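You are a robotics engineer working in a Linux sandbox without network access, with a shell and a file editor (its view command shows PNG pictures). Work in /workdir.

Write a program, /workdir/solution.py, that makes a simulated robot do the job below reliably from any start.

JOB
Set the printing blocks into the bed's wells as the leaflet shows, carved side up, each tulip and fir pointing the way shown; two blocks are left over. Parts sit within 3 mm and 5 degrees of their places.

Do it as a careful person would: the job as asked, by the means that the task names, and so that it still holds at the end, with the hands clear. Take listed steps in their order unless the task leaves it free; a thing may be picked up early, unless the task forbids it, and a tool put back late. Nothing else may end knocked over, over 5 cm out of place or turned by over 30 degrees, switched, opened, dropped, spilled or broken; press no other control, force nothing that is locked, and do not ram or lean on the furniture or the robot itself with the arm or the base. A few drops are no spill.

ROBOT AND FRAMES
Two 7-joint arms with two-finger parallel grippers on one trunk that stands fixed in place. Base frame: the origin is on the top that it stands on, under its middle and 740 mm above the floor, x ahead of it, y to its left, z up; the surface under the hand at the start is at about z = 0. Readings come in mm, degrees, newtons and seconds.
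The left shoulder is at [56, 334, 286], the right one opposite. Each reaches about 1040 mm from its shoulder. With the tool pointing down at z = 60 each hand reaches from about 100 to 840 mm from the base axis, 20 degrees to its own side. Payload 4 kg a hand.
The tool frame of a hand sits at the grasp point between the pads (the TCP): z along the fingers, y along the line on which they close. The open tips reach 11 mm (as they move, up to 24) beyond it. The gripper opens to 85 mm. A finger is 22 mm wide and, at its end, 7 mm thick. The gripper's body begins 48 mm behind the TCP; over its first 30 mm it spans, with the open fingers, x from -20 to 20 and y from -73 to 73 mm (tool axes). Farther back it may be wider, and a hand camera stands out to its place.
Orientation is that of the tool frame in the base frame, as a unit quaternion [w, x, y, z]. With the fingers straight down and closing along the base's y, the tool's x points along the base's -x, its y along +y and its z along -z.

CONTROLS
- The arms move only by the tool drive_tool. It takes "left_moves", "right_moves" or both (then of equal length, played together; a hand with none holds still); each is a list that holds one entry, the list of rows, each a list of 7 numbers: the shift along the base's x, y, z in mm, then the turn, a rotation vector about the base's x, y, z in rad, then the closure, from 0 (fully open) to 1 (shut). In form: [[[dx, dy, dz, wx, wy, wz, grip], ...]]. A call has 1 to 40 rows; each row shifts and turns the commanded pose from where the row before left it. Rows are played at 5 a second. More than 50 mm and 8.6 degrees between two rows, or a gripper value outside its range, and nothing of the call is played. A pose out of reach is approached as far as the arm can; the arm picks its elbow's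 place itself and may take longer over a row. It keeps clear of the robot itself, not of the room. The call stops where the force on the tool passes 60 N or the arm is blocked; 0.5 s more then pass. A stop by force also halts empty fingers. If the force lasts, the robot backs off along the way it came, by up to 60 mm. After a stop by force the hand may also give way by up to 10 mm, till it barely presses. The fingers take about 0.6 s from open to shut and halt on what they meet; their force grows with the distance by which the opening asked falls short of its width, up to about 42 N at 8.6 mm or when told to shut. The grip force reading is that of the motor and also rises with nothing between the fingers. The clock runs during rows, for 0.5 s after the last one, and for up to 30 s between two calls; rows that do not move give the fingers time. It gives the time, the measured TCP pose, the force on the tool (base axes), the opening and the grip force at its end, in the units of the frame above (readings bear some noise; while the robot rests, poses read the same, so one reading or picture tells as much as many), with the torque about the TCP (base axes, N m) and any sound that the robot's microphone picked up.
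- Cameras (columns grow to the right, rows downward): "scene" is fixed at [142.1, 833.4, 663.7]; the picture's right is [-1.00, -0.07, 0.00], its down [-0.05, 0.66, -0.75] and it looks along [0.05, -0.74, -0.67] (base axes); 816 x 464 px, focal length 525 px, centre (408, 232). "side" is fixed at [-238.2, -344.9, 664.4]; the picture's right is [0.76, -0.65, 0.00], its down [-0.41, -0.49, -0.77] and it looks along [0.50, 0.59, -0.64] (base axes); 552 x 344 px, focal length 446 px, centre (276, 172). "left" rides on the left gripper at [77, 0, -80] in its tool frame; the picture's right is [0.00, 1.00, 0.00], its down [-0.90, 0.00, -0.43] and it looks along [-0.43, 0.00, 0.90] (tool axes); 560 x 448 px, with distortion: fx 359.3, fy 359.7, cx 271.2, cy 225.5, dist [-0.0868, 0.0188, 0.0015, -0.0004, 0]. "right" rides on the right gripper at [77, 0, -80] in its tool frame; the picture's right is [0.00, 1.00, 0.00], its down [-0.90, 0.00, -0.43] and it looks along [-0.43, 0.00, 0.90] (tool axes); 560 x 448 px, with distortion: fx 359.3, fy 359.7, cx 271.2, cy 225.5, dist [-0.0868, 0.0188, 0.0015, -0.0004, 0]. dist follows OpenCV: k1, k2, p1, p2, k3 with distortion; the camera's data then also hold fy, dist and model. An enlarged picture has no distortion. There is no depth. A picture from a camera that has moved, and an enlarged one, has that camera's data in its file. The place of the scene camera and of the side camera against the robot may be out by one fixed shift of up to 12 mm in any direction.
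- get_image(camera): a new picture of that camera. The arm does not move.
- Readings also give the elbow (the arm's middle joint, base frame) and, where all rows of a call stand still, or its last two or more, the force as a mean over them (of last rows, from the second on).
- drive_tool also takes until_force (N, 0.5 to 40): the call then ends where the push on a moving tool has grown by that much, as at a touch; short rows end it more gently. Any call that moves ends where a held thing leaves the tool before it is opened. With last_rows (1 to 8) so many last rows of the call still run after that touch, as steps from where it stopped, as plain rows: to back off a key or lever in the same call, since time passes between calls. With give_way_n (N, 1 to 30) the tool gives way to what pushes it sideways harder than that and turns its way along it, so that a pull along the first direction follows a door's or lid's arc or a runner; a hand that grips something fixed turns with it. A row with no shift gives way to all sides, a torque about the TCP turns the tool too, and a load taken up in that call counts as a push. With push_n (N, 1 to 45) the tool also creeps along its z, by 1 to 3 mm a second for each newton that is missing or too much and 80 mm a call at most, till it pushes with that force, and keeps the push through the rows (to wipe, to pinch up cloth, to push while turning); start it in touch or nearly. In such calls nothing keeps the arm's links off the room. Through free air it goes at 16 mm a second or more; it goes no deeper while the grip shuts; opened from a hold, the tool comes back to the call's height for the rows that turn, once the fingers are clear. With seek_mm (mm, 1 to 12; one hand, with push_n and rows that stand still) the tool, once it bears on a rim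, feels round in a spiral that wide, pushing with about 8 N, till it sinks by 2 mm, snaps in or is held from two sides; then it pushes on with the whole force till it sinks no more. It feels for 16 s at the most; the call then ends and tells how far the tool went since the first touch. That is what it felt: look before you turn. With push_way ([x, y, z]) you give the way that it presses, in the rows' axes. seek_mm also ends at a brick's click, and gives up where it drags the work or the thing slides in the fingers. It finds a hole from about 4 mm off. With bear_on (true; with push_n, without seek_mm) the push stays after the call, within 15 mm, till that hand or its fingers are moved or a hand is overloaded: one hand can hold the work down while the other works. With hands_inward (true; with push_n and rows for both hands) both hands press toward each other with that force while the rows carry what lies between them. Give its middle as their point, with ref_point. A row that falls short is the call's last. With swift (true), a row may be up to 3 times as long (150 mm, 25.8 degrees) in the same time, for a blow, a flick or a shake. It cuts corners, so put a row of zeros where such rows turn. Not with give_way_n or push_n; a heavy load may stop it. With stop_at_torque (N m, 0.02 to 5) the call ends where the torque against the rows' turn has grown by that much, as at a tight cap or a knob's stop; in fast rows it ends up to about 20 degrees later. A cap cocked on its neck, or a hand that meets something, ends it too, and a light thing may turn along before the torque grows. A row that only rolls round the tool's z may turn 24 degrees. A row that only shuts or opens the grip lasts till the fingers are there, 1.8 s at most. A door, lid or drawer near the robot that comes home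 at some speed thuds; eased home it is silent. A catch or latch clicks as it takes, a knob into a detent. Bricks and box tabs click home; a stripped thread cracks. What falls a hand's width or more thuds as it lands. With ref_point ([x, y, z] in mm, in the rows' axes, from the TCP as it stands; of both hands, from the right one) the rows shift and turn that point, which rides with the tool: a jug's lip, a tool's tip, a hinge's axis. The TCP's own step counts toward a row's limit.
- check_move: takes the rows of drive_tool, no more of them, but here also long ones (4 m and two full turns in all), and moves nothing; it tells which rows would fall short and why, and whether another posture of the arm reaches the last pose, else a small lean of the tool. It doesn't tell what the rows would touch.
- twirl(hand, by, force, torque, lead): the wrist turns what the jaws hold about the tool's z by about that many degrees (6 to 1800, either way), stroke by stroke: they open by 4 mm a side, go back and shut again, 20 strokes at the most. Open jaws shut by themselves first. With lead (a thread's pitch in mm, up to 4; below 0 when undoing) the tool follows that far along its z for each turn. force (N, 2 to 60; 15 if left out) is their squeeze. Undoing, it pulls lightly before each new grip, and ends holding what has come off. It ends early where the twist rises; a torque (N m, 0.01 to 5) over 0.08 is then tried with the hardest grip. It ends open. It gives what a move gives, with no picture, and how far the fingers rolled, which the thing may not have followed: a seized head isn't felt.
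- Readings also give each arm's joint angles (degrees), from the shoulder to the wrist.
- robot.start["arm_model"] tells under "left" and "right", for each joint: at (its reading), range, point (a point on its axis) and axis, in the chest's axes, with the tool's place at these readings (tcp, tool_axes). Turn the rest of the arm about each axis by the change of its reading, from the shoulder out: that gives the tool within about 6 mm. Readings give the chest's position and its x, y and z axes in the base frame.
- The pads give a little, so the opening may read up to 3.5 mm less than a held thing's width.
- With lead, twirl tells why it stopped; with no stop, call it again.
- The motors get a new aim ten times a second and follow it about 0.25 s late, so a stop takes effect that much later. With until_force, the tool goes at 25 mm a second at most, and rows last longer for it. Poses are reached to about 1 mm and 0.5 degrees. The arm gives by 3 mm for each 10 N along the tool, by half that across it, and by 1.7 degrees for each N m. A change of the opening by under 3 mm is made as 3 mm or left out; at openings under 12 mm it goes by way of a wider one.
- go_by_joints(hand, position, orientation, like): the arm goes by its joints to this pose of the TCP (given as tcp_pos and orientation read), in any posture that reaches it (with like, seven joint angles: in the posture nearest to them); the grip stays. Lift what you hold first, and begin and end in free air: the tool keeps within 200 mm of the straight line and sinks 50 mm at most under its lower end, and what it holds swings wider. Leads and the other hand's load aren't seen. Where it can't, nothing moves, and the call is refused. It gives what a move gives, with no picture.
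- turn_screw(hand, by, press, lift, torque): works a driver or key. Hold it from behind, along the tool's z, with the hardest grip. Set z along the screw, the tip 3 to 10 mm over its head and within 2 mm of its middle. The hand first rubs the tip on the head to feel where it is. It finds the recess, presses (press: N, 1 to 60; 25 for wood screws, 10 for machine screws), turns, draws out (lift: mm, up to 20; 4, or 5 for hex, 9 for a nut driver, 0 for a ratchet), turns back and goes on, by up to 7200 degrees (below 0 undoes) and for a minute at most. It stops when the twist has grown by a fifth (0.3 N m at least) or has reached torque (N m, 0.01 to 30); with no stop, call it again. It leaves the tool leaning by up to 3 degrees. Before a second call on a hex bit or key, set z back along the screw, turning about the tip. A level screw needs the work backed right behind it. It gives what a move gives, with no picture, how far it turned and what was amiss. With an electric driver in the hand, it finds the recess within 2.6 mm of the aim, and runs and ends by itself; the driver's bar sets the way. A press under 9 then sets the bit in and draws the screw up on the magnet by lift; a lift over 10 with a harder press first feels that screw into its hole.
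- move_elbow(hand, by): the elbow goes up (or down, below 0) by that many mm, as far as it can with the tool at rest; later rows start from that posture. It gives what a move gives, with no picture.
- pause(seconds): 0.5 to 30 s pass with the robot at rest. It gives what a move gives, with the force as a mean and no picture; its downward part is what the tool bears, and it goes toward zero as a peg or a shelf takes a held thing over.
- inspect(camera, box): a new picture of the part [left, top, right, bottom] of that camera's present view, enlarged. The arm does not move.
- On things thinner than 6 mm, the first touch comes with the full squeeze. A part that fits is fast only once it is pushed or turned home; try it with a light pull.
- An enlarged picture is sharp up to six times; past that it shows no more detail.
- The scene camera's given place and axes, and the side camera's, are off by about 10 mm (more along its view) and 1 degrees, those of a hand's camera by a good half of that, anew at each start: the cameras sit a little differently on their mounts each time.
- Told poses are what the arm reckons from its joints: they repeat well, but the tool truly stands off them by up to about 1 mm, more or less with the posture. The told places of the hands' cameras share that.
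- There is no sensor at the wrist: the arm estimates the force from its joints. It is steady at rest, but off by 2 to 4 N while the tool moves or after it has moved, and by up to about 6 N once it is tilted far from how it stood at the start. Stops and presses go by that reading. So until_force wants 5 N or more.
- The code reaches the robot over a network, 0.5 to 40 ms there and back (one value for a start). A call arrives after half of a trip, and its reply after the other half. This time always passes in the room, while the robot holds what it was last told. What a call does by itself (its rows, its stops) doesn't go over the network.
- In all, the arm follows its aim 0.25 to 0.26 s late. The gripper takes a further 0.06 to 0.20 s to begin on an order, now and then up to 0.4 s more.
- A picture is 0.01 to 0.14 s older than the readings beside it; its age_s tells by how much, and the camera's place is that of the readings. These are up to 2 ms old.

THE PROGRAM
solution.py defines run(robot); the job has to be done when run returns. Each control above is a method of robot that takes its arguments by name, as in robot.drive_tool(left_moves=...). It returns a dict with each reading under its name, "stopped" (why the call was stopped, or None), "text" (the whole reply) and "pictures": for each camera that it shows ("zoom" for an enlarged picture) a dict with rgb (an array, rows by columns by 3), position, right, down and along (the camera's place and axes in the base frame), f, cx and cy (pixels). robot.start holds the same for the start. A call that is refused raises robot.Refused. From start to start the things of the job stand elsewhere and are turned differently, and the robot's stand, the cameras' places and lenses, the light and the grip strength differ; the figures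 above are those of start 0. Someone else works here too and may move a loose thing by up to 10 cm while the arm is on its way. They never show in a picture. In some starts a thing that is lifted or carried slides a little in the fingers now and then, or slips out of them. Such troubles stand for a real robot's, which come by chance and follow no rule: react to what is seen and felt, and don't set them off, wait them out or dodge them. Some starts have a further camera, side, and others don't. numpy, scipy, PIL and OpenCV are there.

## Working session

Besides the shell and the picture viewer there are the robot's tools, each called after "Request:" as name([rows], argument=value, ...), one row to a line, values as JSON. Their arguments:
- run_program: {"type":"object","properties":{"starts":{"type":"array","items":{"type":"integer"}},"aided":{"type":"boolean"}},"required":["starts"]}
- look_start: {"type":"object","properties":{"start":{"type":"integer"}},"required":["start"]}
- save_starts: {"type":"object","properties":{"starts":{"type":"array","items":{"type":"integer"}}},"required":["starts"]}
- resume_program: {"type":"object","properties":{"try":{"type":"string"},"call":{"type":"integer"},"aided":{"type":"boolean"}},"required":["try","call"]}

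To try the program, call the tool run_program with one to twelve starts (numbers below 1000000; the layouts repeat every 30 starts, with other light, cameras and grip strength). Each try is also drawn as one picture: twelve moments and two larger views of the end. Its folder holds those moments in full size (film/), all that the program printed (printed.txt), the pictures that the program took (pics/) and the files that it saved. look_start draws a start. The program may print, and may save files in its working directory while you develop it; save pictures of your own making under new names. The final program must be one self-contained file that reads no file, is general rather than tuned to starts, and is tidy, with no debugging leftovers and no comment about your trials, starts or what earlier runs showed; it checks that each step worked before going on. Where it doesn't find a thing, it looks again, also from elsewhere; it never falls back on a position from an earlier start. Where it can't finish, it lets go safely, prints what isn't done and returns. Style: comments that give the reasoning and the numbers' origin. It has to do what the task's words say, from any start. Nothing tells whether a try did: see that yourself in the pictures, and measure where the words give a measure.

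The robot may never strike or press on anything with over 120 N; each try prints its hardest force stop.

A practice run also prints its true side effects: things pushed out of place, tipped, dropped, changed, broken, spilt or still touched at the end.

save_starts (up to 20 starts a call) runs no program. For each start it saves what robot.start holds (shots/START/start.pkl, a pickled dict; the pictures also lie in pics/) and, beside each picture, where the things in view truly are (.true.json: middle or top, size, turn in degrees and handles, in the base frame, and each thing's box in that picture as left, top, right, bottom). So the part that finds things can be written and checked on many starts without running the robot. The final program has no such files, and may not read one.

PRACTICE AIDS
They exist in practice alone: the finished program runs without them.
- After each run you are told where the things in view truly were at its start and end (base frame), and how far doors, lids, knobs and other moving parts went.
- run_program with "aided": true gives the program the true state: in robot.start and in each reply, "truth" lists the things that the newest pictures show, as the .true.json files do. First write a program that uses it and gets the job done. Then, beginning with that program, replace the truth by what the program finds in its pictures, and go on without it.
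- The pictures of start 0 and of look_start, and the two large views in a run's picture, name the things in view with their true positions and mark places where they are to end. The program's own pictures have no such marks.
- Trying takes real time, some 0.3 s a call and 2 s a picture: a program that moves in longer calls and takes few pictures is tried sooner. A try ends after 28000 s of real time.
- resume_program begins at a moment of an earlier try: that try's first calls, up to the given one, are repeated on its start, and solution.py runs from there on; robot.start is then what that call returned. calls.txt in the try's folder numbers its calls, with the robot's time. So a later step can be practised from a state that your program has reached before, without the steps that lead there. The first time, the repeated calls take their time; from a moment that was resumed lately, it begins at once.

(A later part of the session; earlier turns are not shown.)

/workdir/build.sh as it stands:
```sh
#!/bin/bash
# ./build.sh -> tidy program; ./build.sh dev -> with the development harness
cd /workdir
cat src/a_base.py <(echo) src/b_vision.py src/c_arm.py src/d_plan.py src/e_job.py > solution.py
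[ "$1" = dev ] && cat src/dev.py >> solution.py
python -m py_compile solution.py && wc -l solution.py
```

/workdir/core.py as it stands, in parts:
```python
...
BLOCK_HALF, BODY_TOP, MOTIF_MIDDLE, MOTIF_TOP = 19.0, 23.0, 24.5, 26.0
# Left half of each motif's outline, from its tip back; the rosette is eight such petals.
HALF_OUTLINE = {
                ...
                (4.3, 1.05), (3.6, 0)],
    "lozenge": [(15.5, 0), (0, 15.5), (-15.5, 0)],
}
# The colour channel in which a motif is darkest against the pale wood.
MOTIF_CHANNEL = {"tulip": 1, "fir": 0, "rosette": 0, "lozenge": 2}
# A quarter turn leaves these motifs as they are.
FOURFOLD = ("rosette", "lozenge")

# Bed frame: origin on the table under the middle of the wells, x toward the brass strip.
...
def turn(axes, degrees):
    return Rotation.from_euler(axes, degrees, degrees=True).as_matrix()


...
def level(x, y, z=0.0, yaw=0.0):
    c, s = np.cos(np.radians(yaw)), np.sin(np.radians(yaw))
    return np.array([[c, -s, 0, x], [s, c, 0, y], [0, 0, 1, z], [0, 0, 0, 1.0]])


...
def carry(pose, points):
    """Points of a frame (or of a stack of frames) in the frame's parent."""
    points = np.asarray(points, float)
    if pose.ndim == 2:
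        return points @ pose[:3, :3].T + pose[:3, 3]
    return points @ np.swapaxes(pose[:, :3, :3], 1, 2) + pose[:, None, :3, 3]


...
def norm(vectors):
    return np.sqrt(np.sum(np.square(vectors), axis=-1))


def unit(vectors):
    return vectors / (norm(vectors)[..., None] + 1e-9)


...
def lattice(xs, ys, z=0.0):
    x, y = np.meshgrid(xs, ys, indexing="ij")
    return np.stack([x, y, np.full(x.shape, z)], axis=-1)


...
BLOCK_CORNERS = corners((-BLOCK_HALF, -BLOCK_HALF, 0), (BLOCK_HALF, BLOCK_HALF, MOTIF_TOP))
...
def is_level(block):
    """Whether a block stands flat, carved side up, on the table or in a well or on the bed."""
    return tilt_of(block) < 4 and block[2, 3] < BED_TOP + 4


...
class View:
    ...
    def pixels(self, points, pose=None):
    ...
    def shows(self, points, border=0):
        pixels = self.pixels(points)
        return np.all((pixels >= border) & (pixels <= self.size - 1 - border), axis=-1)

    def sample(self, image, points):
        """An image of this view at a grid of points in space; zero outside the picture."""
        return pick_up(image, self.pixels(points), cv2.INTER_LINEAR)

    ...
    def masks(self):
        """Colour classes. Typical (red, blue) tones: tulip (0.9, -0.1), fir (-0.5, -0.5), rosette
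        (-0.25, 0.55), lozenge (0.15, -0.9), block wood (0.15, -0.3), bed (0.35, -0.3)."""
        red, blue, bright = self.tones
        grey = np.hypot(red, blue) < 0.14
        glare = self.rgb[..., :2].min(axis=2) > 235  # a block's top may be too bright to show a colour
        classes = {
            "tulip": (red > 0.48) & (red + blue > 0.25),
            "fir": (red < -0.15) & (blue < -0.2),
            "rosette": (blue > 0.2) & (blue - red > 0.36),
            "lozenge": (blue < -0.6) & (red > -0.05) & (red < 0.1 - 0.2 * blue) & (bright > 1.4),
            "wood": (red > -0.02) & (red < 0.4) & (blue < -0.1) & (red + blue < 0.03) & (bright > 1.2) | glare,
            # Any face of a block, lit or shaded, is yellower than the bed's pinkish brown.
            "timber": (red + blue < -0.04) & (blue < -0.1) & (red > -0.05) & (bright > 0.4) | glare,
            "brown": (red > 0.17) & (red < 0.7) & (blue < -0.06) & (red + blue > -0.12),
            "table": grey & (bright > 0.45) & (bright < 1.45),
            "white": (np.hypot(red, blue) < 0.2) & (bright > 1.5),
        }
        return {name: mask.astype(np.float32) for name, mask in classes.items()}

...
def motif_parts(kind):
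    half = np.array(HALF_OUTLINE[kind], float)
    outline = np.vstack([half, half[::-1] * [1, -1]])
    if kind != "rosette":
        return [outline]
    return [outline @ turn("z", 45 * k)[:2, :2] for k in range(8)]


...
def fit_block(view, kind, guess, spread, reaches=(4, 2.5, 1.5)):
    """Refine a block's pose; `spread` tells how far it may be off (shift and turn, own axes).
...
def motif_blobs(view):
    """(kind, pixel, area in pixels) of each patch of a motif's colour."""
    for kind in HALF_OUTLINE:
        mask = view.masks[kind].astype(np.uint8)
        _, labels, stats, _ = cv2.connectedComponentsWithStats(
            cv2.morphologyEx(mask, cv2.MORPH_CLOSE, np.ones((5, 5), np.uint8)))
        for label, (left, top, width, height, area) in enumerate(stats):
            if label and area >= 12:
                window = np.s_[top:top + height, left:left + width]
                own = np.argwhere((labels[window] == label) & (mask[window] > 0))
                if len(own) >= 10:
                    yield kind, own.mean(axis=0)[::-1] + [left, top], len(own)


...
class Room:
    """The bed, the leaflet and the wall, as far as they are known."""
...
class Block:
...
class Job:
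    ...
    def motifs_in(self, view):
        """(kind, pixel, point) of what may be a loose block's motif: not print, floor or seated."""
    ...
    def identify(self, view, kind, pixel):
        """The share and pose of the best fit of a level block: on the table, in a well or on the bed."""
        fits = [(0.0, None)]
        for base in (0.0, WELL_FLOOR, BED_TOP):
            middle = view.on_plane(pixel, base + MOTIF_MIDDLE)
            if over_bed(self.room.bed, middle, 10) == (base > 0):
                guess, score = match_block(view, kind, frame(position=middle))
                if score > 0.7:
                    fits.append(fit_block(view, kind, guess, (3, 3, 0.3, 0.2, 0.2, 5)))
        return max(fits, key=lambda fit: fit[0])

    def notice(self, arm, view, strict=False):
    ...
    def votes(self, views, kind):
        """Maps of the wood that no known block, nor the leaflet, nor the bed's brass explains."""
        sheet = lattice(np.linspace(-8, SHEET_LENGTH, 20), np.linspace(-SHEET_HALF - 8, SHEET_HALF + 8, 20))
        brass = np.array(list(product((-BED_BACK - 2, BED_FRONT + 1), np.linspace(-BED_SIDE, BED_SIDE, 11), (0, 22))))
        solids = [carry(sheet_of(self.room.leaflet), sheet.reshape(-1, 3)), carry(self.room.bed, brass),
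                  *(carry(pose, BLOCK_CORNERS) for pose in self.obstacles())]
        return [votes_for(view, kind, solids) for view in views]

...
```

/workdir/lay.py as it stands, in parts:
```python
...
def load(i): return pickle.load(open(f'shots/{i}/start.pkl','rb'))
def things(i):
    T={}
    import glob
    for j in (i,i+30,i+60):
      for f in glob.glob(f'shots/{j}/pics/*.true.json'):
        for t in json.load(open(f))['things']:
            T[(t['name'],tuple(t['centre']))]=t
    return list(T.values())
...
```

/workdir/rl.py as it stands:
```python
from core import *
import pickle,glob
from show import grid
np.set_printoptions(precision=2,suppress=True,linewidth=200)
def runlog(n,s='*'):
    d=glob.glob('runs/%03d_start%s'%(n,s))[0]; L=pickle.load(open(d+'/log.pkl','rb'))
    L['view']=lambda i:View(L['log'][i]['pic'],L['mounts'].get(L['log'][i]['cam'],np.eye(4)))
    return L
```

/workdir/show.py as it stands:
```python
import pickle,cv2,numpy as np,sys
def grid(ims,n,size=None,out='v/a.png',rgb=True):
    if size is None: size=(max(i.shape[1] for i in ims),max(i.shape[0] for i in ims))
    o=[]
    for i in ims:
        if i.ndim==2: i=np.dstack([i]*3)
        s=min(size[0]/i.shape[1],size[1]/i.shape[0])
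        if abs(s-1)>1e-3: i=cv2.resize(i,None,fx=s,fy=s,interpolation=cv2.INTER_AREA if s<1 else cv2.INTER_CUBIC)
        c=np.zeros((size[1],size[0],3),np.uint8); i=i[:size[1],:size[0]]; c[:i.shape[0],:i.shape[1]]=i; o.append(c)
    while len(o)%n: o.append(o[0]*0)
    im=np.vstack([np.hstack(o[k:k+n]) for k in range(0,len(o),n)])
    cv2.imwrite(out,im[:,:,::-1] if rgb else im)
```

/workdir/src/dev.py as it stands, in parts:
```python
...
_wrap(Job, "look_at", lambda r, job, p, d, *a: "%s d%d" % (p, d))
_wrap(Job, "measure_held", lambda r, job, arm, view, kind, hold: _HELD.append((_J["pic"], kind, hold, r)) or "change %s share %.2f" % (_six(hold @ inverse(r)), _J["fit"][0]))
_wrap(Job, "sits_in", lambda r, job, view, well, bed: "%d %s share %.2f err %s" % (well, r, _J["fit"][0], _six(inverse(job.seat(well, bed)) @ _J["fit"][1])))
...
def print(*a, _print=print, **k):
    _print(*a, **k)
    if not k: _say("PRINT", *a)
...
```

View /workdir/v/a.png

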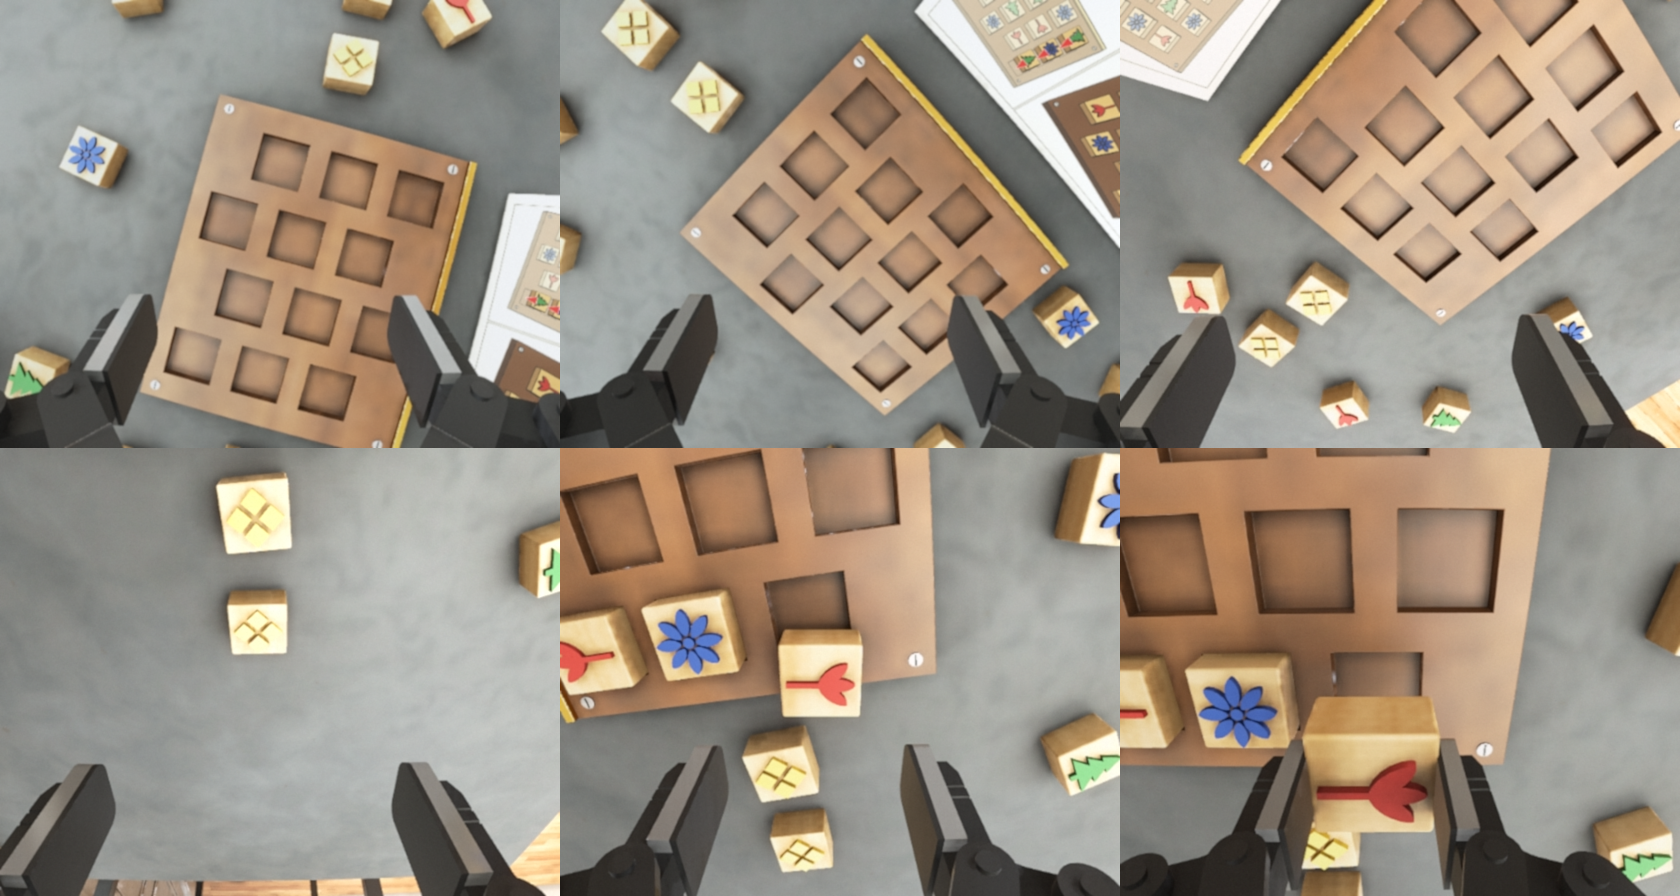

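```bash
cd /workdir && awk '$1>=99 && $1<=166' runs/012_start3/dev.txt | cut -c1-200 | grep -v foresee
```

```text
  99.3   #72 drive left 4  [440.7 330.9 225.2] q [ -1  15   0 105   0  60  45] F [-2 -1  1] w 85.3  
  99.3   #73 pic17 left
  99.3 look_at [429.4 343.2   0. ] d320
  99.3 notice t(437.1 355.2 12.0 y126.6 t0.0) f(150.2 279.8 -0.0 y-47.7 t0.0) r(289.2 416.5 -0.0 y35.2 t0.0) | known 8 hints [('t', 10, 164)]
  99.3 strongest_vote 1 views [559.4 418.2  26. ] 0.95
 101.8   #75 drive left 6  [557.9 418.5 192.5] q [-6 32  7 84 -4 64 43] F [-1 -1  0] w 85.3  
 101.8   #76 pic18 left
 101.8 look_at [559.4 418.2  26. ] d260
 101.8 identify fir share 0.83 (391.2 530.4 -0.0 y156.9 t0.0)
 101.8 notice t(437.9 352.6 20.0 y126.7 t0.0) | known 8 hints [('t', 10, 164)]
 101.8 strongest_vote 2 views [564.4 423.2  19. ] 1.92
 105.0   #78 drive left 10  [466.5 520.  115.3] q [-89  59 -49 108 -23  38 119] F [-4  2  4] w 85.3  
 105.0   #79 pic19 left
 105.0 look_at [564.4 423.2  19. ] d260
 105.0 notice t(438.5 352.6 20.0 y126.8 t0.0) | known 8 hints [('t', 10, 164)]
 105.0 strongest_vote 3 views [564.4 428.2  12. ] 2.91
 107.6   #80 move_ left 0  [466.5 519.6 115. ] q [-66  47 -12 109 -57  57 149] F [-4 -1  4] w 85.3  
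 111.6   #82 drive left 17  [539.7 405.2 176.9] q [ -9  26  -7 100  16  46 128] F [ 0 -1  2] w 85.3  
 111.6   #83 pic20 left
 111.6 look_at [564.4 428.2  12. ] d260
 111.6 notice  | known 8 hints [('t', 10, 164)]
 111.6 strongest_vote 4 views [564.4 428.2  12. ] 3.90
 111.6 fit_body 4 views middle [564.5 427.   11.2] tilt 178
 111.6 agreement 0.97
 111.6 with_motif centre [564.4 427.    9.8] tilt 178
 111.6 LOCATED ['t(438.5 352.6 20.0 y126.8 t0.0)', 't(564.8 426.7 22.7 y46.3 t177.7)'] TRUTH [([439.0, 353.0, 33.0], 0)]
 111.6 plan_for well 2 tulip cost 4 left from (438.5 352.6 20.0 y126.8 t0.0) to (421.2 332.8 12.0 y134.9 t0.0) st [   3.  379.   53. -147.   -0.   -0.] open 56
 116.3   #85 drive left 5  [438.6 352.1 122.9] q [-14  25 -14 115   8  41 138] F [-1  0  3] w 56.4  
 116.3   #86 pic21 left
 116.3 notice t(438.9 353.4 20.0 y126.9 t0.0) f(391.7 530.8 -0.0 y156.5 t0.0) | known 9 hints [('t', 10, 164)]
 120.0   #87 drive left 4 {'until_force': 12} [438.1 353.6  53.3] q [-12  34 -11 118  12  29 134] F [0 0 0] w 56.4  
 121.7   #88 drive left 1  [437.9 353.6  53.3] q [-12  34 -11 118  13  29 135] F [1 0 2] w 38.0  
 122.8   #89 drive left 3  [438.5 353.9  89.5] q [-12  29 -12 116  10  36 137] F [-2  0  0] w 38.0  
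 124.4   #91 drive left 4  [421.2 332.6  89.7] q [ -8  27 -10 120   8  34 127] F [0 0 0] w 38.0  
 124.4   #92 pic22 left
 124.4 measure_held change [ 0.1  0.3  1.1 -0.1 -0.  -0. ] share 1.00
 124.4 fit_bed count 94 moved (0.2 0.6 0.0 y0.2 t0.0)
 126.2   #93 drive left 3 {'until_force': 20} [421.5 332.   59.7] q [ -7  31  -8 121  10  28 126] F [-1  1  2] w 38.0  
 127.5   #94 drive left 3 {'until_force': 20} [421.4 333.1  45.2] q [ -7  33  -8 122  10  25 126] F [-2 -1 10] w 38.0  
 128.8   #95 drive left 1  [421.1 333.1  45.1] q [ -7  33  -8 122  10  25 126] F [-1 -1  1] w 46.8  
 130.2   #96 drive left 4  [420.6 333.3 111.9] q [-10  24 -12 119   8  38 128] F [-2  0  2] w 46.8  
 130.2   #97 pic23 left
 130.2 sits_in 2 True share 1.00 err [ 0.2 -0.   1.3 -0.4  0.6 -0.2]
 130.2 notice f(391.7 530.6 -0.0 y156.5 t0.0) | known 8 hints [('t', 10, 164)]
 130.2 plan_for well 3 tulip cost 150 left from (564.8 426.7 22.7 y46.3 t177.7) to (564.3 339.9 22.4 y30.0 t98.0) st [ -4. 655.  29. -40.  39.   0.] open 56
 135.2   #99 drive left 16  [604.1 389.9  81.7] q [14 71 25 41  3 99 45] F [0 0 1] w 55.6  
 135.2   #100 pic24 left
 135.2 agreement 0.97
 138.5   #101 drive left 4 {'until_force': 12} [572.2 419.7  28.3] q [14 70 26 55  2 86 45] F [ 2 -2  2] w 55.6  
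 139.7   #102 drive left 1  [572.2 419.6  29.2] q [14 70 26 55  2 86 45] F [ 1 -2  1] w 38.0  
 141.0   #103 drive left 4  [572.7 419.9  89.5] q [14 65 26 54  4 91 47] F [ 1 -1 -1] w 38.0  
 144.4   #105 drive left 14  [561.1 343.7  89. ] q [-48  50 -31 107 -44  33 126] F [-1  1  4] w 38.0  
 145.5   #106 drive left 3  [561.7 345.4  67.9] q [-47  52 -30 107 -45  32 128] F [-4  0  3] w 38.0  
 147.9   #107 drive left 3 {'until_force': 8} [562.1 343.9  33.1] q [-48  58 -31 107 -46  28 132] F [-2  2  3] w 38.0 STOP row 3 (left hand): the force on the tool changed by as much as was as 
 149.0   #108 drive left 1  [562.  343.9  33. ] q [-48  58 -31 107 -46  28 132] F [-2  2  3] w 55.6  
 150.3   #109 drive left 4  [536.7 387.4  83.2] q [-53  50 -28 107 -41  38 128] F [-3  1  2] w 55.6  
 150.3   #110 pic25 left
 150.3 notice  | known 7 hints [('t', 10, 164)]
 150.3 PRINT Looking for the tulip block, as it is not seen carved side up.
 151.8   #111 drive left 3  [536.5 387.6 112.8] q [-53  46 -28 106 -40  41 125] F [-3  2  5] w 55.6  
 151.8 LOCATE tulip [536.7 387.4   0. ]
 154.2   #113 drive left 9  [540.9 370.8 225.7] q [-9 27 -6 86  3 66 77] F [ 0 -1  1] w 85.3  
 154.2   #114 pic26 left
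 154.2 look_at [536.7 387.4   0. ] d320
 154.2 notice f(391.7 530.2 -0.0 y156.6 t0.0) r(288.9 416.4 -0.0 y35.4 t0.0) | known 7 hints [('t', 10, 164)]
 154.2 strongest_vote 1 views [516.7 372.4  26. ] 0.92
 156.9   #116 drive left 8  [460.7 466.4 154. ] q [-57  35 -17 107 -36  55 128] F [-1  2  3] w 85.3  
 156.9   #117 pic27 left
 156.9 look_at [516.7 372.4  26. ] d260
 156.9 notice  | known 7 hints [('t', 10, 164)]
 156.9 strongest_vote 2 views [511.7 377.4  19. ] 1.87
 160.8   #119 drive left 14  [488.1 353.  182.4] q [-10  21 -18 109  22  46 115] F [0 0 3] w 85.3  
 160.8   #120 pic28 left
 160.8 look_at [511.7 377.4  19. ] d260
 160.8 notice f(391.4 530.9 0.0 y156.6 t0.0) | known 7 hints [('t', 10, 164)]
 160.8 strongest_vote 3 views [511.7 372.4  19. ] 2.83
 165.9   #122 drive left 20  [545.4 372.7 183.5] q [ 3 39 13 76 -7 78 10] F [-1 -3  1] w 85.3  
 165.9   #123 pic29 left
 165.9 look_at [511.7 372.4  19. ] d260
 165.9 identify fir share 0.79 (391.3 530.7 -0.0 y156.3 t0.0)
 165.9 notice f(149.5 279.9 -0.1 y-47.8 t0.0) | known 7 hints [('t', 10, 164)]
 165.9 strongest_vote 4 views [511.7 377.4  12. ] 3.84
 165.9 fit_body 4 views middle [513.6 376.   10.8] tilt 1
 165.9 agreement 0.95
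 165.9 with_motif centre [513.6 376.    9.3] tilt 179
 165.9 LOCATED ['t(513.5 375.9 22.3 y139.5 t179.3)'] TRUTH []
 165.9 plan_for well 3 tulip cost 143 left from (513.5 375.9 22.3 y139.5 t179.3) to (594.3 380.1 22.4 y150.0 t98.0) st [ 18. 610.  29.  31.  36.  -0.] open 56
```

```bash
cd /workdir && ls shots | wc -l && cat lay.py && ls runs && du -sh runs shots && df -h . | tail -1 && python - <<'EOF'
import json,glob
f=sorted(glob.glob('shots/3/pics/*.true.json')); print(f)
print(json.dumps(json.load(open(f[0])))[:1200])
EOF
```

```text
36
import pickle,cv2,numpy as np,json
def load(i): return pickle.load(open(f'shots/{i}/start.pkl','rb'))
def things(i):
    T={}
    import glob
    for j in (i,i+30,i+60):
      for f in glob.glob(f'shots/{j}/pics/*.true.json'):
        for t in json.load(open(f))['things']:
            T[(t['name'],tuple(t['centre']))]=t
    return list(T.values())
if __name__=='__main__':
  ims=[]
  S=0.26
  for i in range(30):
    im=np.full((250,370,3),255,np.uint8)
    def px(p): return (int(185-p[1]*S),int(215-p[0]*S))
    for c,r in (((60,330),48),((60,-330),48),((0,0),45)):
        cv2.circle(im,px(c),int(r*S),(0,0,0),1)
    for t in things(i):
        a=np.radians(t['yaw']);R=np.array([[np.cos(a),-np.sin(a)],[np.sin(a),np.cos(a)]])
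        q=[px(np.array(t['centre'][:2])+R@(np.array(k)*np.array(t['size'][:2])/2)) for k in ((1,1),(1,-1),(-1,-1),(-1,1))]
        col={'tul':(0,0,255),'ros':(255,0,0),'fir':(0,160,0),'loz':(0,200,220)}.get(t['name'][:3])
        if col: cv2.fillPoly(im,[np.array(q)],col)
        else: cv2.polylines(im,[np.array(q)],True,(100,100,100))
    cv2.putText(im,str(i),(5,20),0,0.7,(0,0,0),2);cv2.rectangle(im,(0,0),(369,249),(0,0,0))
    ims.append(im)
  cv2.imwrite('v/lay.png',np.vstack([np.hstack(ims[k:k+5]) for k in range(0,30,5)]))
  for i in range(30):
    B=[t for t in things(i) if 'block' in t['name']]
    P=np.array([t['centre'][:2] for t in B])
    d=np.linalg.norm(P[:,None]-P[None],axis=2)+np.eye(len(P))*999
    print(i,len(B),'minsep %.0f'%d.min(),'Lbase %.0f'%np.linalg.norm(P-[60,330],axis=1).min(),'Rbase %.0f'%np.linalg.norm(P-[60,-330],axis=1).min(),'mast %.0f'%np.linalg.norm(P,axis=1).min())
003_start0
004_start0
005_start0
006_start0
007_start0
008_start0
009_start1
009_start10
009_start20
009_start7
010_start1
010_start10
010_start12
010_start16
010_start2
010_start27
010_start28
010_start7
011_start19
011_start3
011_start5
011_start8
012_start19
012_start3
012_start5
012_start8
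3.2G	runs
169M	shots
/dev/vda        252G  4.8G   77G   6% /
['shots/3/pics/000_left.true.json', 'shots/3/pics/000_right.true.json', 'shots/3/pics/000_scene.true.json', 'shots/3/pics/000_side.true.json']
{"time_s": 0.0, "things": [{"name": "tulip block", "centre": [12.0, 156.0, 13.0], "size": [38.0, 38.0, 26.0], "yaw": 34.0, "tilt": 0, "foot_top_z": [0.0, 26.0]}, {"name": "rosette block", "centre": [328.0, 65.0, 13.0], "size": [38.0, 38.0, 26.0], "yaw": -48.0, "tilt": 0, "foot_top_z": [0.0, 26.0]}, {"name": "tulip block", "centre": [618.0, 372.0, 13.0], "size": [38.0, 38.0, 26.0], "yaw": -1.0, "tilt": 0, "foot_top_z": [0.0, 26.0], "box": [147, 284, 184, 319]}, {"name": "fir block", "centre": [152.0, 280.0, 13.0], "size": [38.0, 38.0, 26.0], "yaw": -138.0, "tilt": 0, "foot_top_z": [0.0, 26.0]}, {"name": "fir block", "centre": [247.0, -18.0, 13.0], "size": [38.0, 38.0, 26.0], "yaw": 77.0, "tilt": 0, "foot_top_z": [0.0, 26.0]}, {"name": "rosette block", "centre": [263.0, 122.0, 13.0], "size": [38.0, 38.0, 26.0], "yaw": -44.0, "tilt": 0, "foot_top_z": [0.0, 26.0]}, {"name": "rosette block", "centre": [290.0, 417.0, 13.0], "size": [38.0, 38.0, 26.0], "yaw": 35.0, "tilt": 0, "foot_top_z": [0.0, 26.0], "box": [139, -15, 204, 39]}, {"name": "tulip block", "centre": [143.0, 86.0, 13.0], "size": [38.0, 38.0, 26.0], "yaw": 56.0, "tilt": 0, "foot_top_z": [0.0, 26.0]}, {"name": "tulip block", "
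```

```bash
cd /workdir && cat > t13.py <<'EOF'
# lozenge detection rate and false finds over logged hand views
from rl import *
from lay import things
import sys,core,time
class J(Job):
    def __init__(s,L):
        s.room=Room(); s.room.bed=L['beds']['left']; s.room.leaflet=L['leaflet']; s.filled=set(); s.pattern=[]
ims=[]
for n,s in ((12,3),(11,5),(11,8),(11,19),(10,1),(10,7),(10,10),(10,28),(10,12),(10,2),(10,16),(10,27)):
    L=runlog(n,s); job=J(L); loz=[np.array(t['centre']) for t in things(s%30) if t['name'].startswith('loz')]
    loz=[p for k,p in enumerate(loz) if not any(norm(p-q)<20 for q in loz[:k])]
    can=hit=false=blobs=0; t=time.time(); sh=[]
    for i,e in enumerate(L['log'][:24]):
        if e['cam'] not in('left','right') or 'dist' not in e['pic']: continue
        v=L['view'](i); found=[]
        for kind,pixel,point in job.motifs_in(v):
            if kind!='lozenge': continue
            blobs+=1
            if norm(point-v.eye)<560:
                share,pose=job.identify(v,kind,pixel)
                if share>0.65:
                    if min(norm(pose[:2,3]-p[:2]) for p in loz)<8: found.append(pose); sh.append(share)
                    else: false+=1; print('false',s,i,share,pose[:3,3])
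        for p in loz:
            if v.shows(p,25) and v.pixels(p)[1]<280 and norm(p-v.eye)<480:
                can+=1; ok=any(norm(f[:2,3]-p[:2])<8 for f in found); hit+=ok
                if not ok:
                    q=v.pixels(p+[0,0,12]).astype(int); cut=lambda a:cv2.copyMakeBorder(a,50,50,50,50,cv2.BORDER_CONSTANT)[q[1]:q[1]+100,q[0]:q[0]+100]
                    ims+=[cut(v.rgb),cut((v.masks['lozenge']*160+v.masks['wood']*80).astype(np.uint8))]
    print(s,'can',can,'hit',hit,'false',false,'blobs',blobs,'share %.2f'%np.median(sh or [0]),'%.0fs'%(time.time()-t))
grid(ims[:96],16,(100,100))
EOF
python t13.py
```

```text
3 can 12 hit 0 false 0 blobs 19 share 0.00 2sTraceback (most recent call last):
  File "/workdir/t13.py", line 22, in <module>
    if min(norm(pose[:2,3]-p[:2]) for p in loz)<8: found.append(pose); sh.append(share)
       ~~~^^^^^^^^^^^^^^^^^^^^^^^^^^^^^^^^^^^^^
ValueError: min() iterable argument is empty
```

```bash
cd /workdir && python - <<'EOF'
import re
s=open('t13.py').read()
s=s.replace("""loz=[np.array(t['centre']) for t in things(s%30) if t['name'].startswith('loz')]
    loz=[p for k,p in enumerate(loz) if not any(norm(p-q)<20 for q in loz[:k])]""","""loz=[carry(L['beds']['left'],(-8,y,13)) for y in (180,252)]""")
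open('t13.py','w').write(s)
EOF
python t13.py; python - <<'EOF'
import sys; sys.path.insert(0,'/workdir')
import os; os.chdir('/workdir')
from lay import things
for s in range(30): print(s,[t['centre'][:2] for t in things(s) if t['name'].startswith('loz')],end=' | ')
EOF
```

```text
3 can 12 hit 0 false 0 blobs 19 share 0.00 2s
5 can 12 hit 10 false 0 blobs 42 share 0.82 2s
8 can 8 hit 3 false 0 blobs 42 share 0.83 2s
19 can 10 hit 4 false 0 blobs 40 share 0.84 2s
1 can 4 hit 1 false 0 blobs 33 share 0.94 2s
7 can 6 hit 1 false 0 blobs 23 share 0.84 1s
10 can 6 hit 1 false 0 blobs 32 share 0.79 2s
28 can 8 hit 2 false 0 blobs 59 share 0.79 2s
12 can 7 hit 2 false 0 blobs 24 share 0.77 1s
2 can 16 hit 2 false 0 blobs 29 share 0.83 1s
16 can 13 hit 8 false 0 blobs 42 share 0.89 2s
27 can 12 hit 9 false 0 blobs 36 share 0.88 2s
0 [[297.0, 330.0], [297.0, 402.0]] | 1 [[514.0, 377.0], [565.0, 428.0]] | 2 [[297.0, 230.0], [297.0, 302.0]] | 3 [[514.0, 377.0], [565.0, 428.0]] | 4 [[297.0, 330.0], [297.0, 402.0]] | 5 [] | 6 [[297.0, 402.0], [297.0, 330.0]] | 7 [[189.0, -52.0]] | 8 [[259.0, -122.0], [209.0, -71.0]] | 9 [[297.0, 402.0], [297.0, 330.0]] | 10 [[189.0, -52.0], [138.0, -1.0]] | 11 [[514.0, 377.0], [565.0, 428.0]] | 12 [[565.0, 428.0], [514.0, 377.0]] | 13 [[297.0, 280.0]] | 14 [[297.0, 230.0], [297.0, 302.0]] | 15 [[297.0, 230.0]] | 16 [[297.0, 230.0]] | 17 [[297.0, 330.0], [297.0, 402.0]] | 18 [[297.0, 330.0], [297.0, 402.0]] | 19 [[260.0, -122.0]] | 20 [] | 21 [[565.0, 428.0], [514.0, 377.0]] | 22 [[297.0, 330.0], [297.0, 402.0]] | 23 [[297.0, 330.0], [297.0, 402.0]] | 24 [] | 25 [] | 26 [[297.0, 330.0], [297.0, 402.0]] | 27 [] | 28 [] | 29 [] | 
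```

```bash
cd /workdir && cp v/a.png v/old.png && python - <<'EOF'
s=open('src/b_vision.py').read()
old=s[s.index('        glare = self.rgb'):s.index('            # Any face of a block')]
new='''        # A block's top may be too bright, or have too much sheen, to show its colour.
        glare = (self.rgb[..., :2].min(axis=2) > 235) | (bright > 1.6) & (blue < -0.03) & (abs(red - 0.03) < 0.06)
        # Sheen pales a lozenge and its wood alike; the lozenge stays three times as yellow as the wood.
        pale = (bright > 1.4) & (red > -0.05) & (red < 0.08 - 0.15 * blue) & (blue < 0.03)
        palest = cv2.dilate(np.where(pale, blue, -9).astype(np.float32), np.ones((25, 25), np.uint8))
        classes = {
            "tulip": (red > 0.48) & (red + blue > 0.25),
            "fir": (red < -0.15) & (blue < -0.2),
            "rosette": (blue > 0.2) & (blue - red > 0.36),
            "lozenge": pale & (blue < np.minimum(palest - 0.1, 2 * palest)),
            "wood": (red > -0.02) & (red < 0.4) & (blue < -0.1) & (red + blue < 0.03) & (bright > 1.2) | glare,
'''
s=s.replace(old,new)
open('src/b_vision.py','w').write(s)
EOF
./build.sh && cp solution.py core.py && python t13.py
```

```text
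1847 solution.py
3 can 12 hit 2 false 0 blobs 107 share 0.78 3s
5 can 12 hit 8 false 0 blobs 95 share 0.83 2s
8 can 8 hit 2 false 0 blobs 98 share 0.83 2s
19 can 10 hit 9 false 0 blobs 73 share 0.83 2s
1 can 4 hit 2 false 0 blobs 50 share 0.89 2s
7 can 6 hit 2 false 0 blobs 111 share 0.89 2s
10 can 6 hit 6 false 0 blobs 93 share 0.82 2s
28 can 8 hit 0 false 0 blobs 70 share 0.77 2s
12 can 7 hit 3 false 0 blobs 109 share 0.79 2s
2 can 16 hit 6 false 0 blobs 111 share 0.78 3s
16 can 13 hit 3 false 0 blobs 45 share 0.89 3s
27 can 12 hit 7 false 0 blobs 51 share 0.93 2s
```

View /workdir/v/a.png

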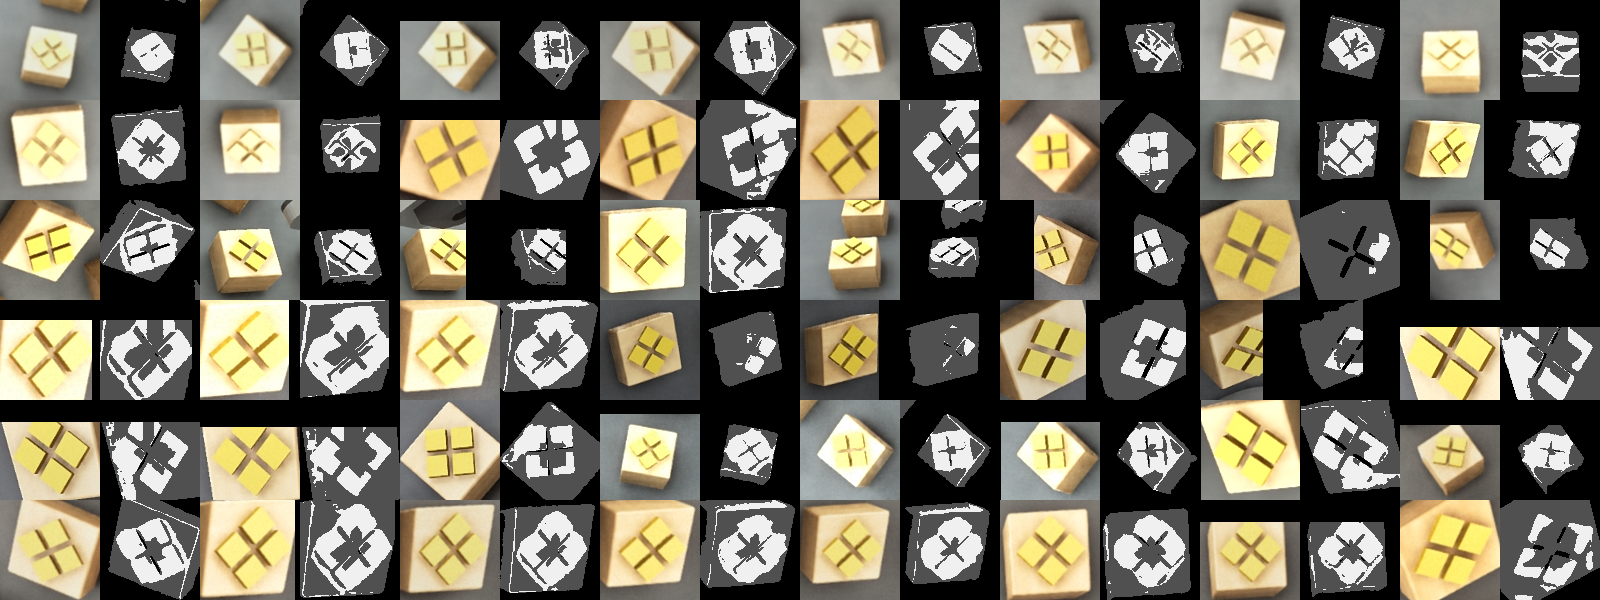

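```bash
cd /workdir && python - <<'EOF'
s=open('src/b_vision.py').read()
old=s[s.index("        # A block's top may be too bright"):s.index('            # Any face of a block')]
new='''        # A block's top may be too bright, or have too much sheen, to show its colour.
        clipped = np.clip((self.rgb[..., 1] - 235.0) / 15, 0, 1)
        glare = (clipped > 0) & (red > -0.1) | (bright > 1.6) & (blue < -0.03) & (abs(red - 0.03) < 0.06)
        classes = {
            "tulip": (red > 0.48) & (red + blue > 0.25),
            "fir": (red < -0.15) & (blue < -0.2),
            "rosette": (blue > 0.2) & (blue - red > 0.36),
            # Sheen pales the yellow to a quarter but leaves its hue; wood has that hue only when clipped.
            "lozenge": (blue < -0.16 - 0.17 * clipped) & (red > -0.08) & (red < -0.3 * blue) & (bright > 1.0),
            "wood": (red > -0.02) & (red < 0.4) & (blue < -0.1) & (red + blue < 0.03) & (bright > 1.2) | glare,
'''
s=s.replace(old,new)
open('src/b_vision.py','w').write(s)
EOF
./build.sh && cp solution.py core.py && python t13.py
```

```text
1846 solution.py
3 can 12 hit 0 false 0 blobs 58 share 0.82 2s
5 can 12 hit 10 false 0 blobs 74 share 0.82 2s
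8 can 8 hit 7 false 0 blobs 62 share 0.84 2s
19 can 10 hit 10 false 0 blobs 54 share 0.83 3s
1 can 4 hit 2 false 0 blobs 35 share 0.90 2s
7 can 6 hit 2 false 0 blobs 54 share 0.84 2s
10 can 6 hit 6 false 0 blobs 70 share 0.82 3s
28 can 8 hit 4 false 0 blobs 64 share 0.80 2s
12 can 7 hit 7 false 0 blobs 53 share 0.84 2s
2 can 16 hit 11 false 0 blobs 53 share 0.77 3s
16 can 13 hit 10 false 0 blobs 39 share 0.84 2s
27 can 12 hit 10 false 0 blobs 43 share 0.85 2s
```

View /workdir/v/a.png

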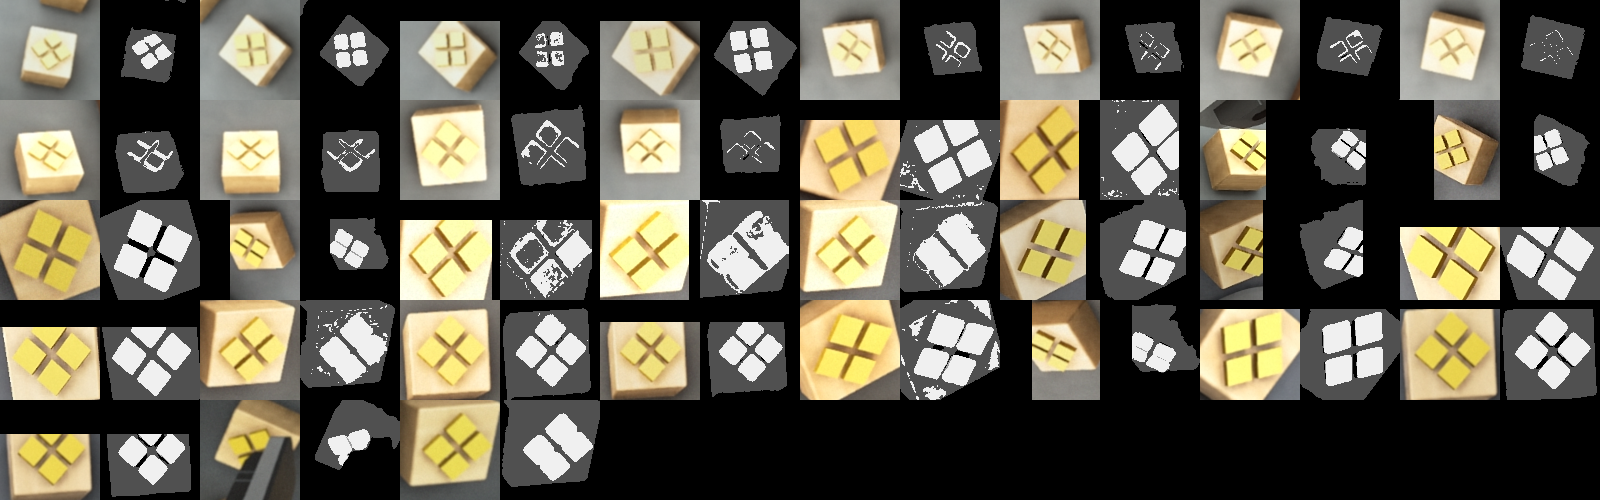

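```bash
cd /workdir && cat > t14.py <<'EOF'
from rl import *
ims=[]
for n,s in ((11,5),(10,2),(10,16),(10,27)):
    L=runlog(n,s); bed=L['beds']['left']; best=[]
    for i,e in enumerate(L['log'][:60]):
        if e['cam'] not in('left','right') or 'dist' not in e['pic']: continue
        v=L['view'](i)
        for y in (180,252):
            p=bed@level(-8,y,0,0); c=carry(p,(0,0,26))
            if v.shows(carry(p,BLOCK_CORNERS),5).all() and v.pixels(c)[1]<280: best.append((-unit(v.eye-c)[2]**3/norm(v.eye-c),i,y))
    _,i,y=min(best); v=L['view'](i)
    sh,pose=fit_block(v,'lozenge',bed@level(-8,y,0,3),(3,3,.3,.2,.2,5),(8,4,2.5,1.5))
    g=carry(pose,lattice(np.arange(-20,20.01,.1),np.arange(-20,20.01,.1),26))
    im=v.sample(v.rgb,g).copy()
    for k in range(4):
        P=(np.array([(15.5,0),(8.8,6.7),(2.1,0),(8.8,-6.7)])@turn('z',90*k)[:2,:2])[:,::-1]*10+200
        cv2.polylines(im,[P.astype(np.int32)],True,(0,0,255),1)
    ims.append(im); print(s,i,sh,norm(v.eye-pose[:3,3]))
grid(ims,4)
EOF
python t14.py
```

```text
5 39 0.5535714285714286 185.75973647529312
2 17 0.39285714285714285 210.6775942432534
16 15 0.6607142857142857 218.46931752429467
27 12 0.7857142857142857 223.0871435764128
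```

View /workdir/v/a.png

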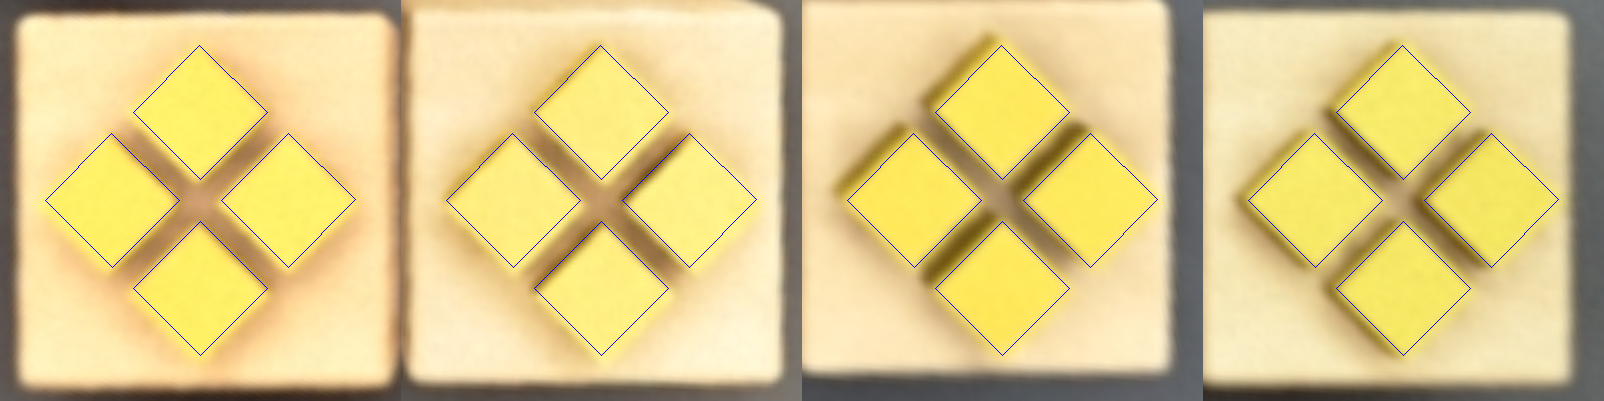

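```bash
cd /workdir && python - <<'EOF'
s=open('src/a_base.py').read()
s=s.replace('''# Left half of each motif's outline, from its tip back; the rosette is eight such petals.''','''# Left half of each motif's outline, from its tip back; two motifs repeat theirs round the middle.''')
s=s.replace('''    "lozenge": [(15.5, 0), (0, 15.5), (-15.5, 0)],
}
''','''    "lozenge": [(15.7, 0), (8.8, 6.9), (1.9, 0)],
}
REPEATS = {"tulip": 1, "fir": 1, "rosette": 8, "lozenge": 4}
''')
s=s.replace('''MOTIF_CHANNEL = {"tulip": 1, "fir": 0, "rosette": 0, "lozenge": 2}
# A quarter turn leaves these motifs as they are.
FOURFOLD = ("rosette", "lozenge")
''','''MOTIF_CHANNEL = {"tulip": 1, "fir": 0, "rosette": 0, "lozenge": 2}
# A quarter turn leaves these motifs as they are.
FOURFOLD = ("rosette", "lozenge")
''')
open('src/a_base.py','w').write(s)
s=open('src/b_vision.py').read()
s=s.replace('''    if kind != "rosette":
        return [outline]
    return [outline @ turn("z", 45 * k)[:2, :2] for k in range(8)]''','''    return [outline @ turn("z", 360 * k / REPEATS[kind])[:2, :2] for k in range(REPEATS[kind])]''')
s=s.replace("cv2.morphologyEx(mask, cv2.MORPH_CLOSE, np.ones((5, 5), np.uint8)))","cv2.morphologyEx(mask, cv2.MORPH_CLOSE, np.ones((7, 7), np.uint8)))")
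open('src/b_vision.py','w').write(s)
s=open('src/e_job.py').read()
s=s.replace('''                if score > 0.7:
                    fits.append(fit_block(view, kind, guess, (3, 3, 0.3, 0.2, 0.2, 5)))''','''                if score > 0.7:
                    # A lozenge is too pale for fitting its edges, but it only has to be kept clear of.
                    fits.append((score, guess) if kind == "lozenge"
                                else fit_block(view, kind, guess, (3, 3, 0.3, 0.2, 0.2, 5)))''')
open('src/e_job.py','w').write(s)
EOF
./build.sh && cp solution.py core.py && python t13.py
```

```text
1847 solution.py
3 can 12 hit 5 false 0 blobs 58 share 0.84 1s
5 can 12 hit 12 false 0 blobs 71 share 0.91 1s
8 can 8 hit 8 false 0 blobs 65 share 0.90 1s
19 can 10 hit 10 false 0 blobs 57 share 0.88 1s
1 can 4 hit 4 false 0 blobs 36 share 0.95 1s
7 can 6 hit 5 false 0 blobs 49 share 0.86 1s
10 can 6 hit 6 false 0 blobs 68 share 0.90 2s
28 can 8 hit 8 false 0 blobs 59 share 0.93 2s
12 can 7 hit 7 false 0 blobs 55 share 0.93 2s
2 can 16 hit 16 false 0 blobs 53 share 0.89 1s
16 can 13 hit 13 false 0 blobs 40 share 0.93 1s
27 can 12 hit 11 false 0 blobs 44 share 0.92 1s
```

View /workdir/v/a.png

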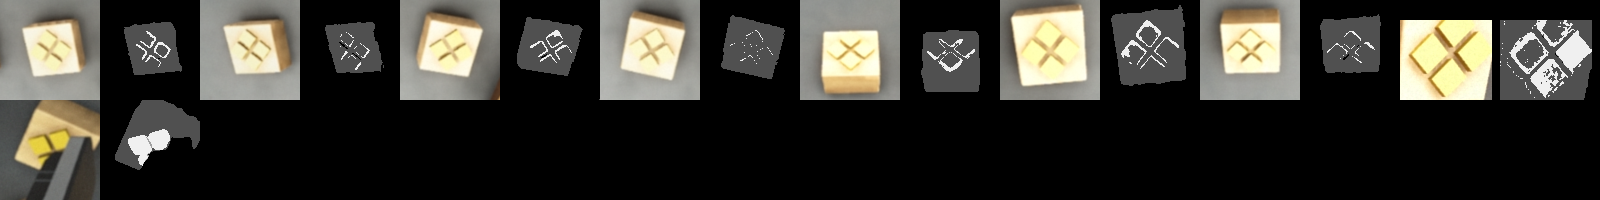

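```bash
cd /workdir && cat > t15.py <<'EOF'
from rl import *
import sys
class J(Job):
    def __init__(s,L,case):
        s.room=Room(); s.room.bed=L['beds']['left']; s.room.leaflet=L['leaflet']; s.filled=set(); s.pattern=[]
        s.blocks=[Block(k,p,0) for k,p in case['blocks'] if is_level(p)]+[Block('x',p,0) for p in case['seated']]
def show(n,s,pic):
    L=runlog(n,s); case=[c for c in L['cases'] if pic in c['pics']][0]; job=J(L,case)
    vs=[L['view'](i) for i in case['pics']][:4]; votes=job.votes(vs,case['kind'])
    print(case['kind'],case['place'],case['pics'])
    return [v.rgb for v in vs]+[(127+127*w).astype(np.uint8) for w in votes]
if __name__=='__main__':
    grid(show(12,3,74)+show(12,5,75),4,(400,320))
EOF
python t15.py
```

```text
fir [324.  221.3   0. ] [74, 75, 76, 77]
rosette [189.  191.1   0. ] [75, 76, 77, 78]
```

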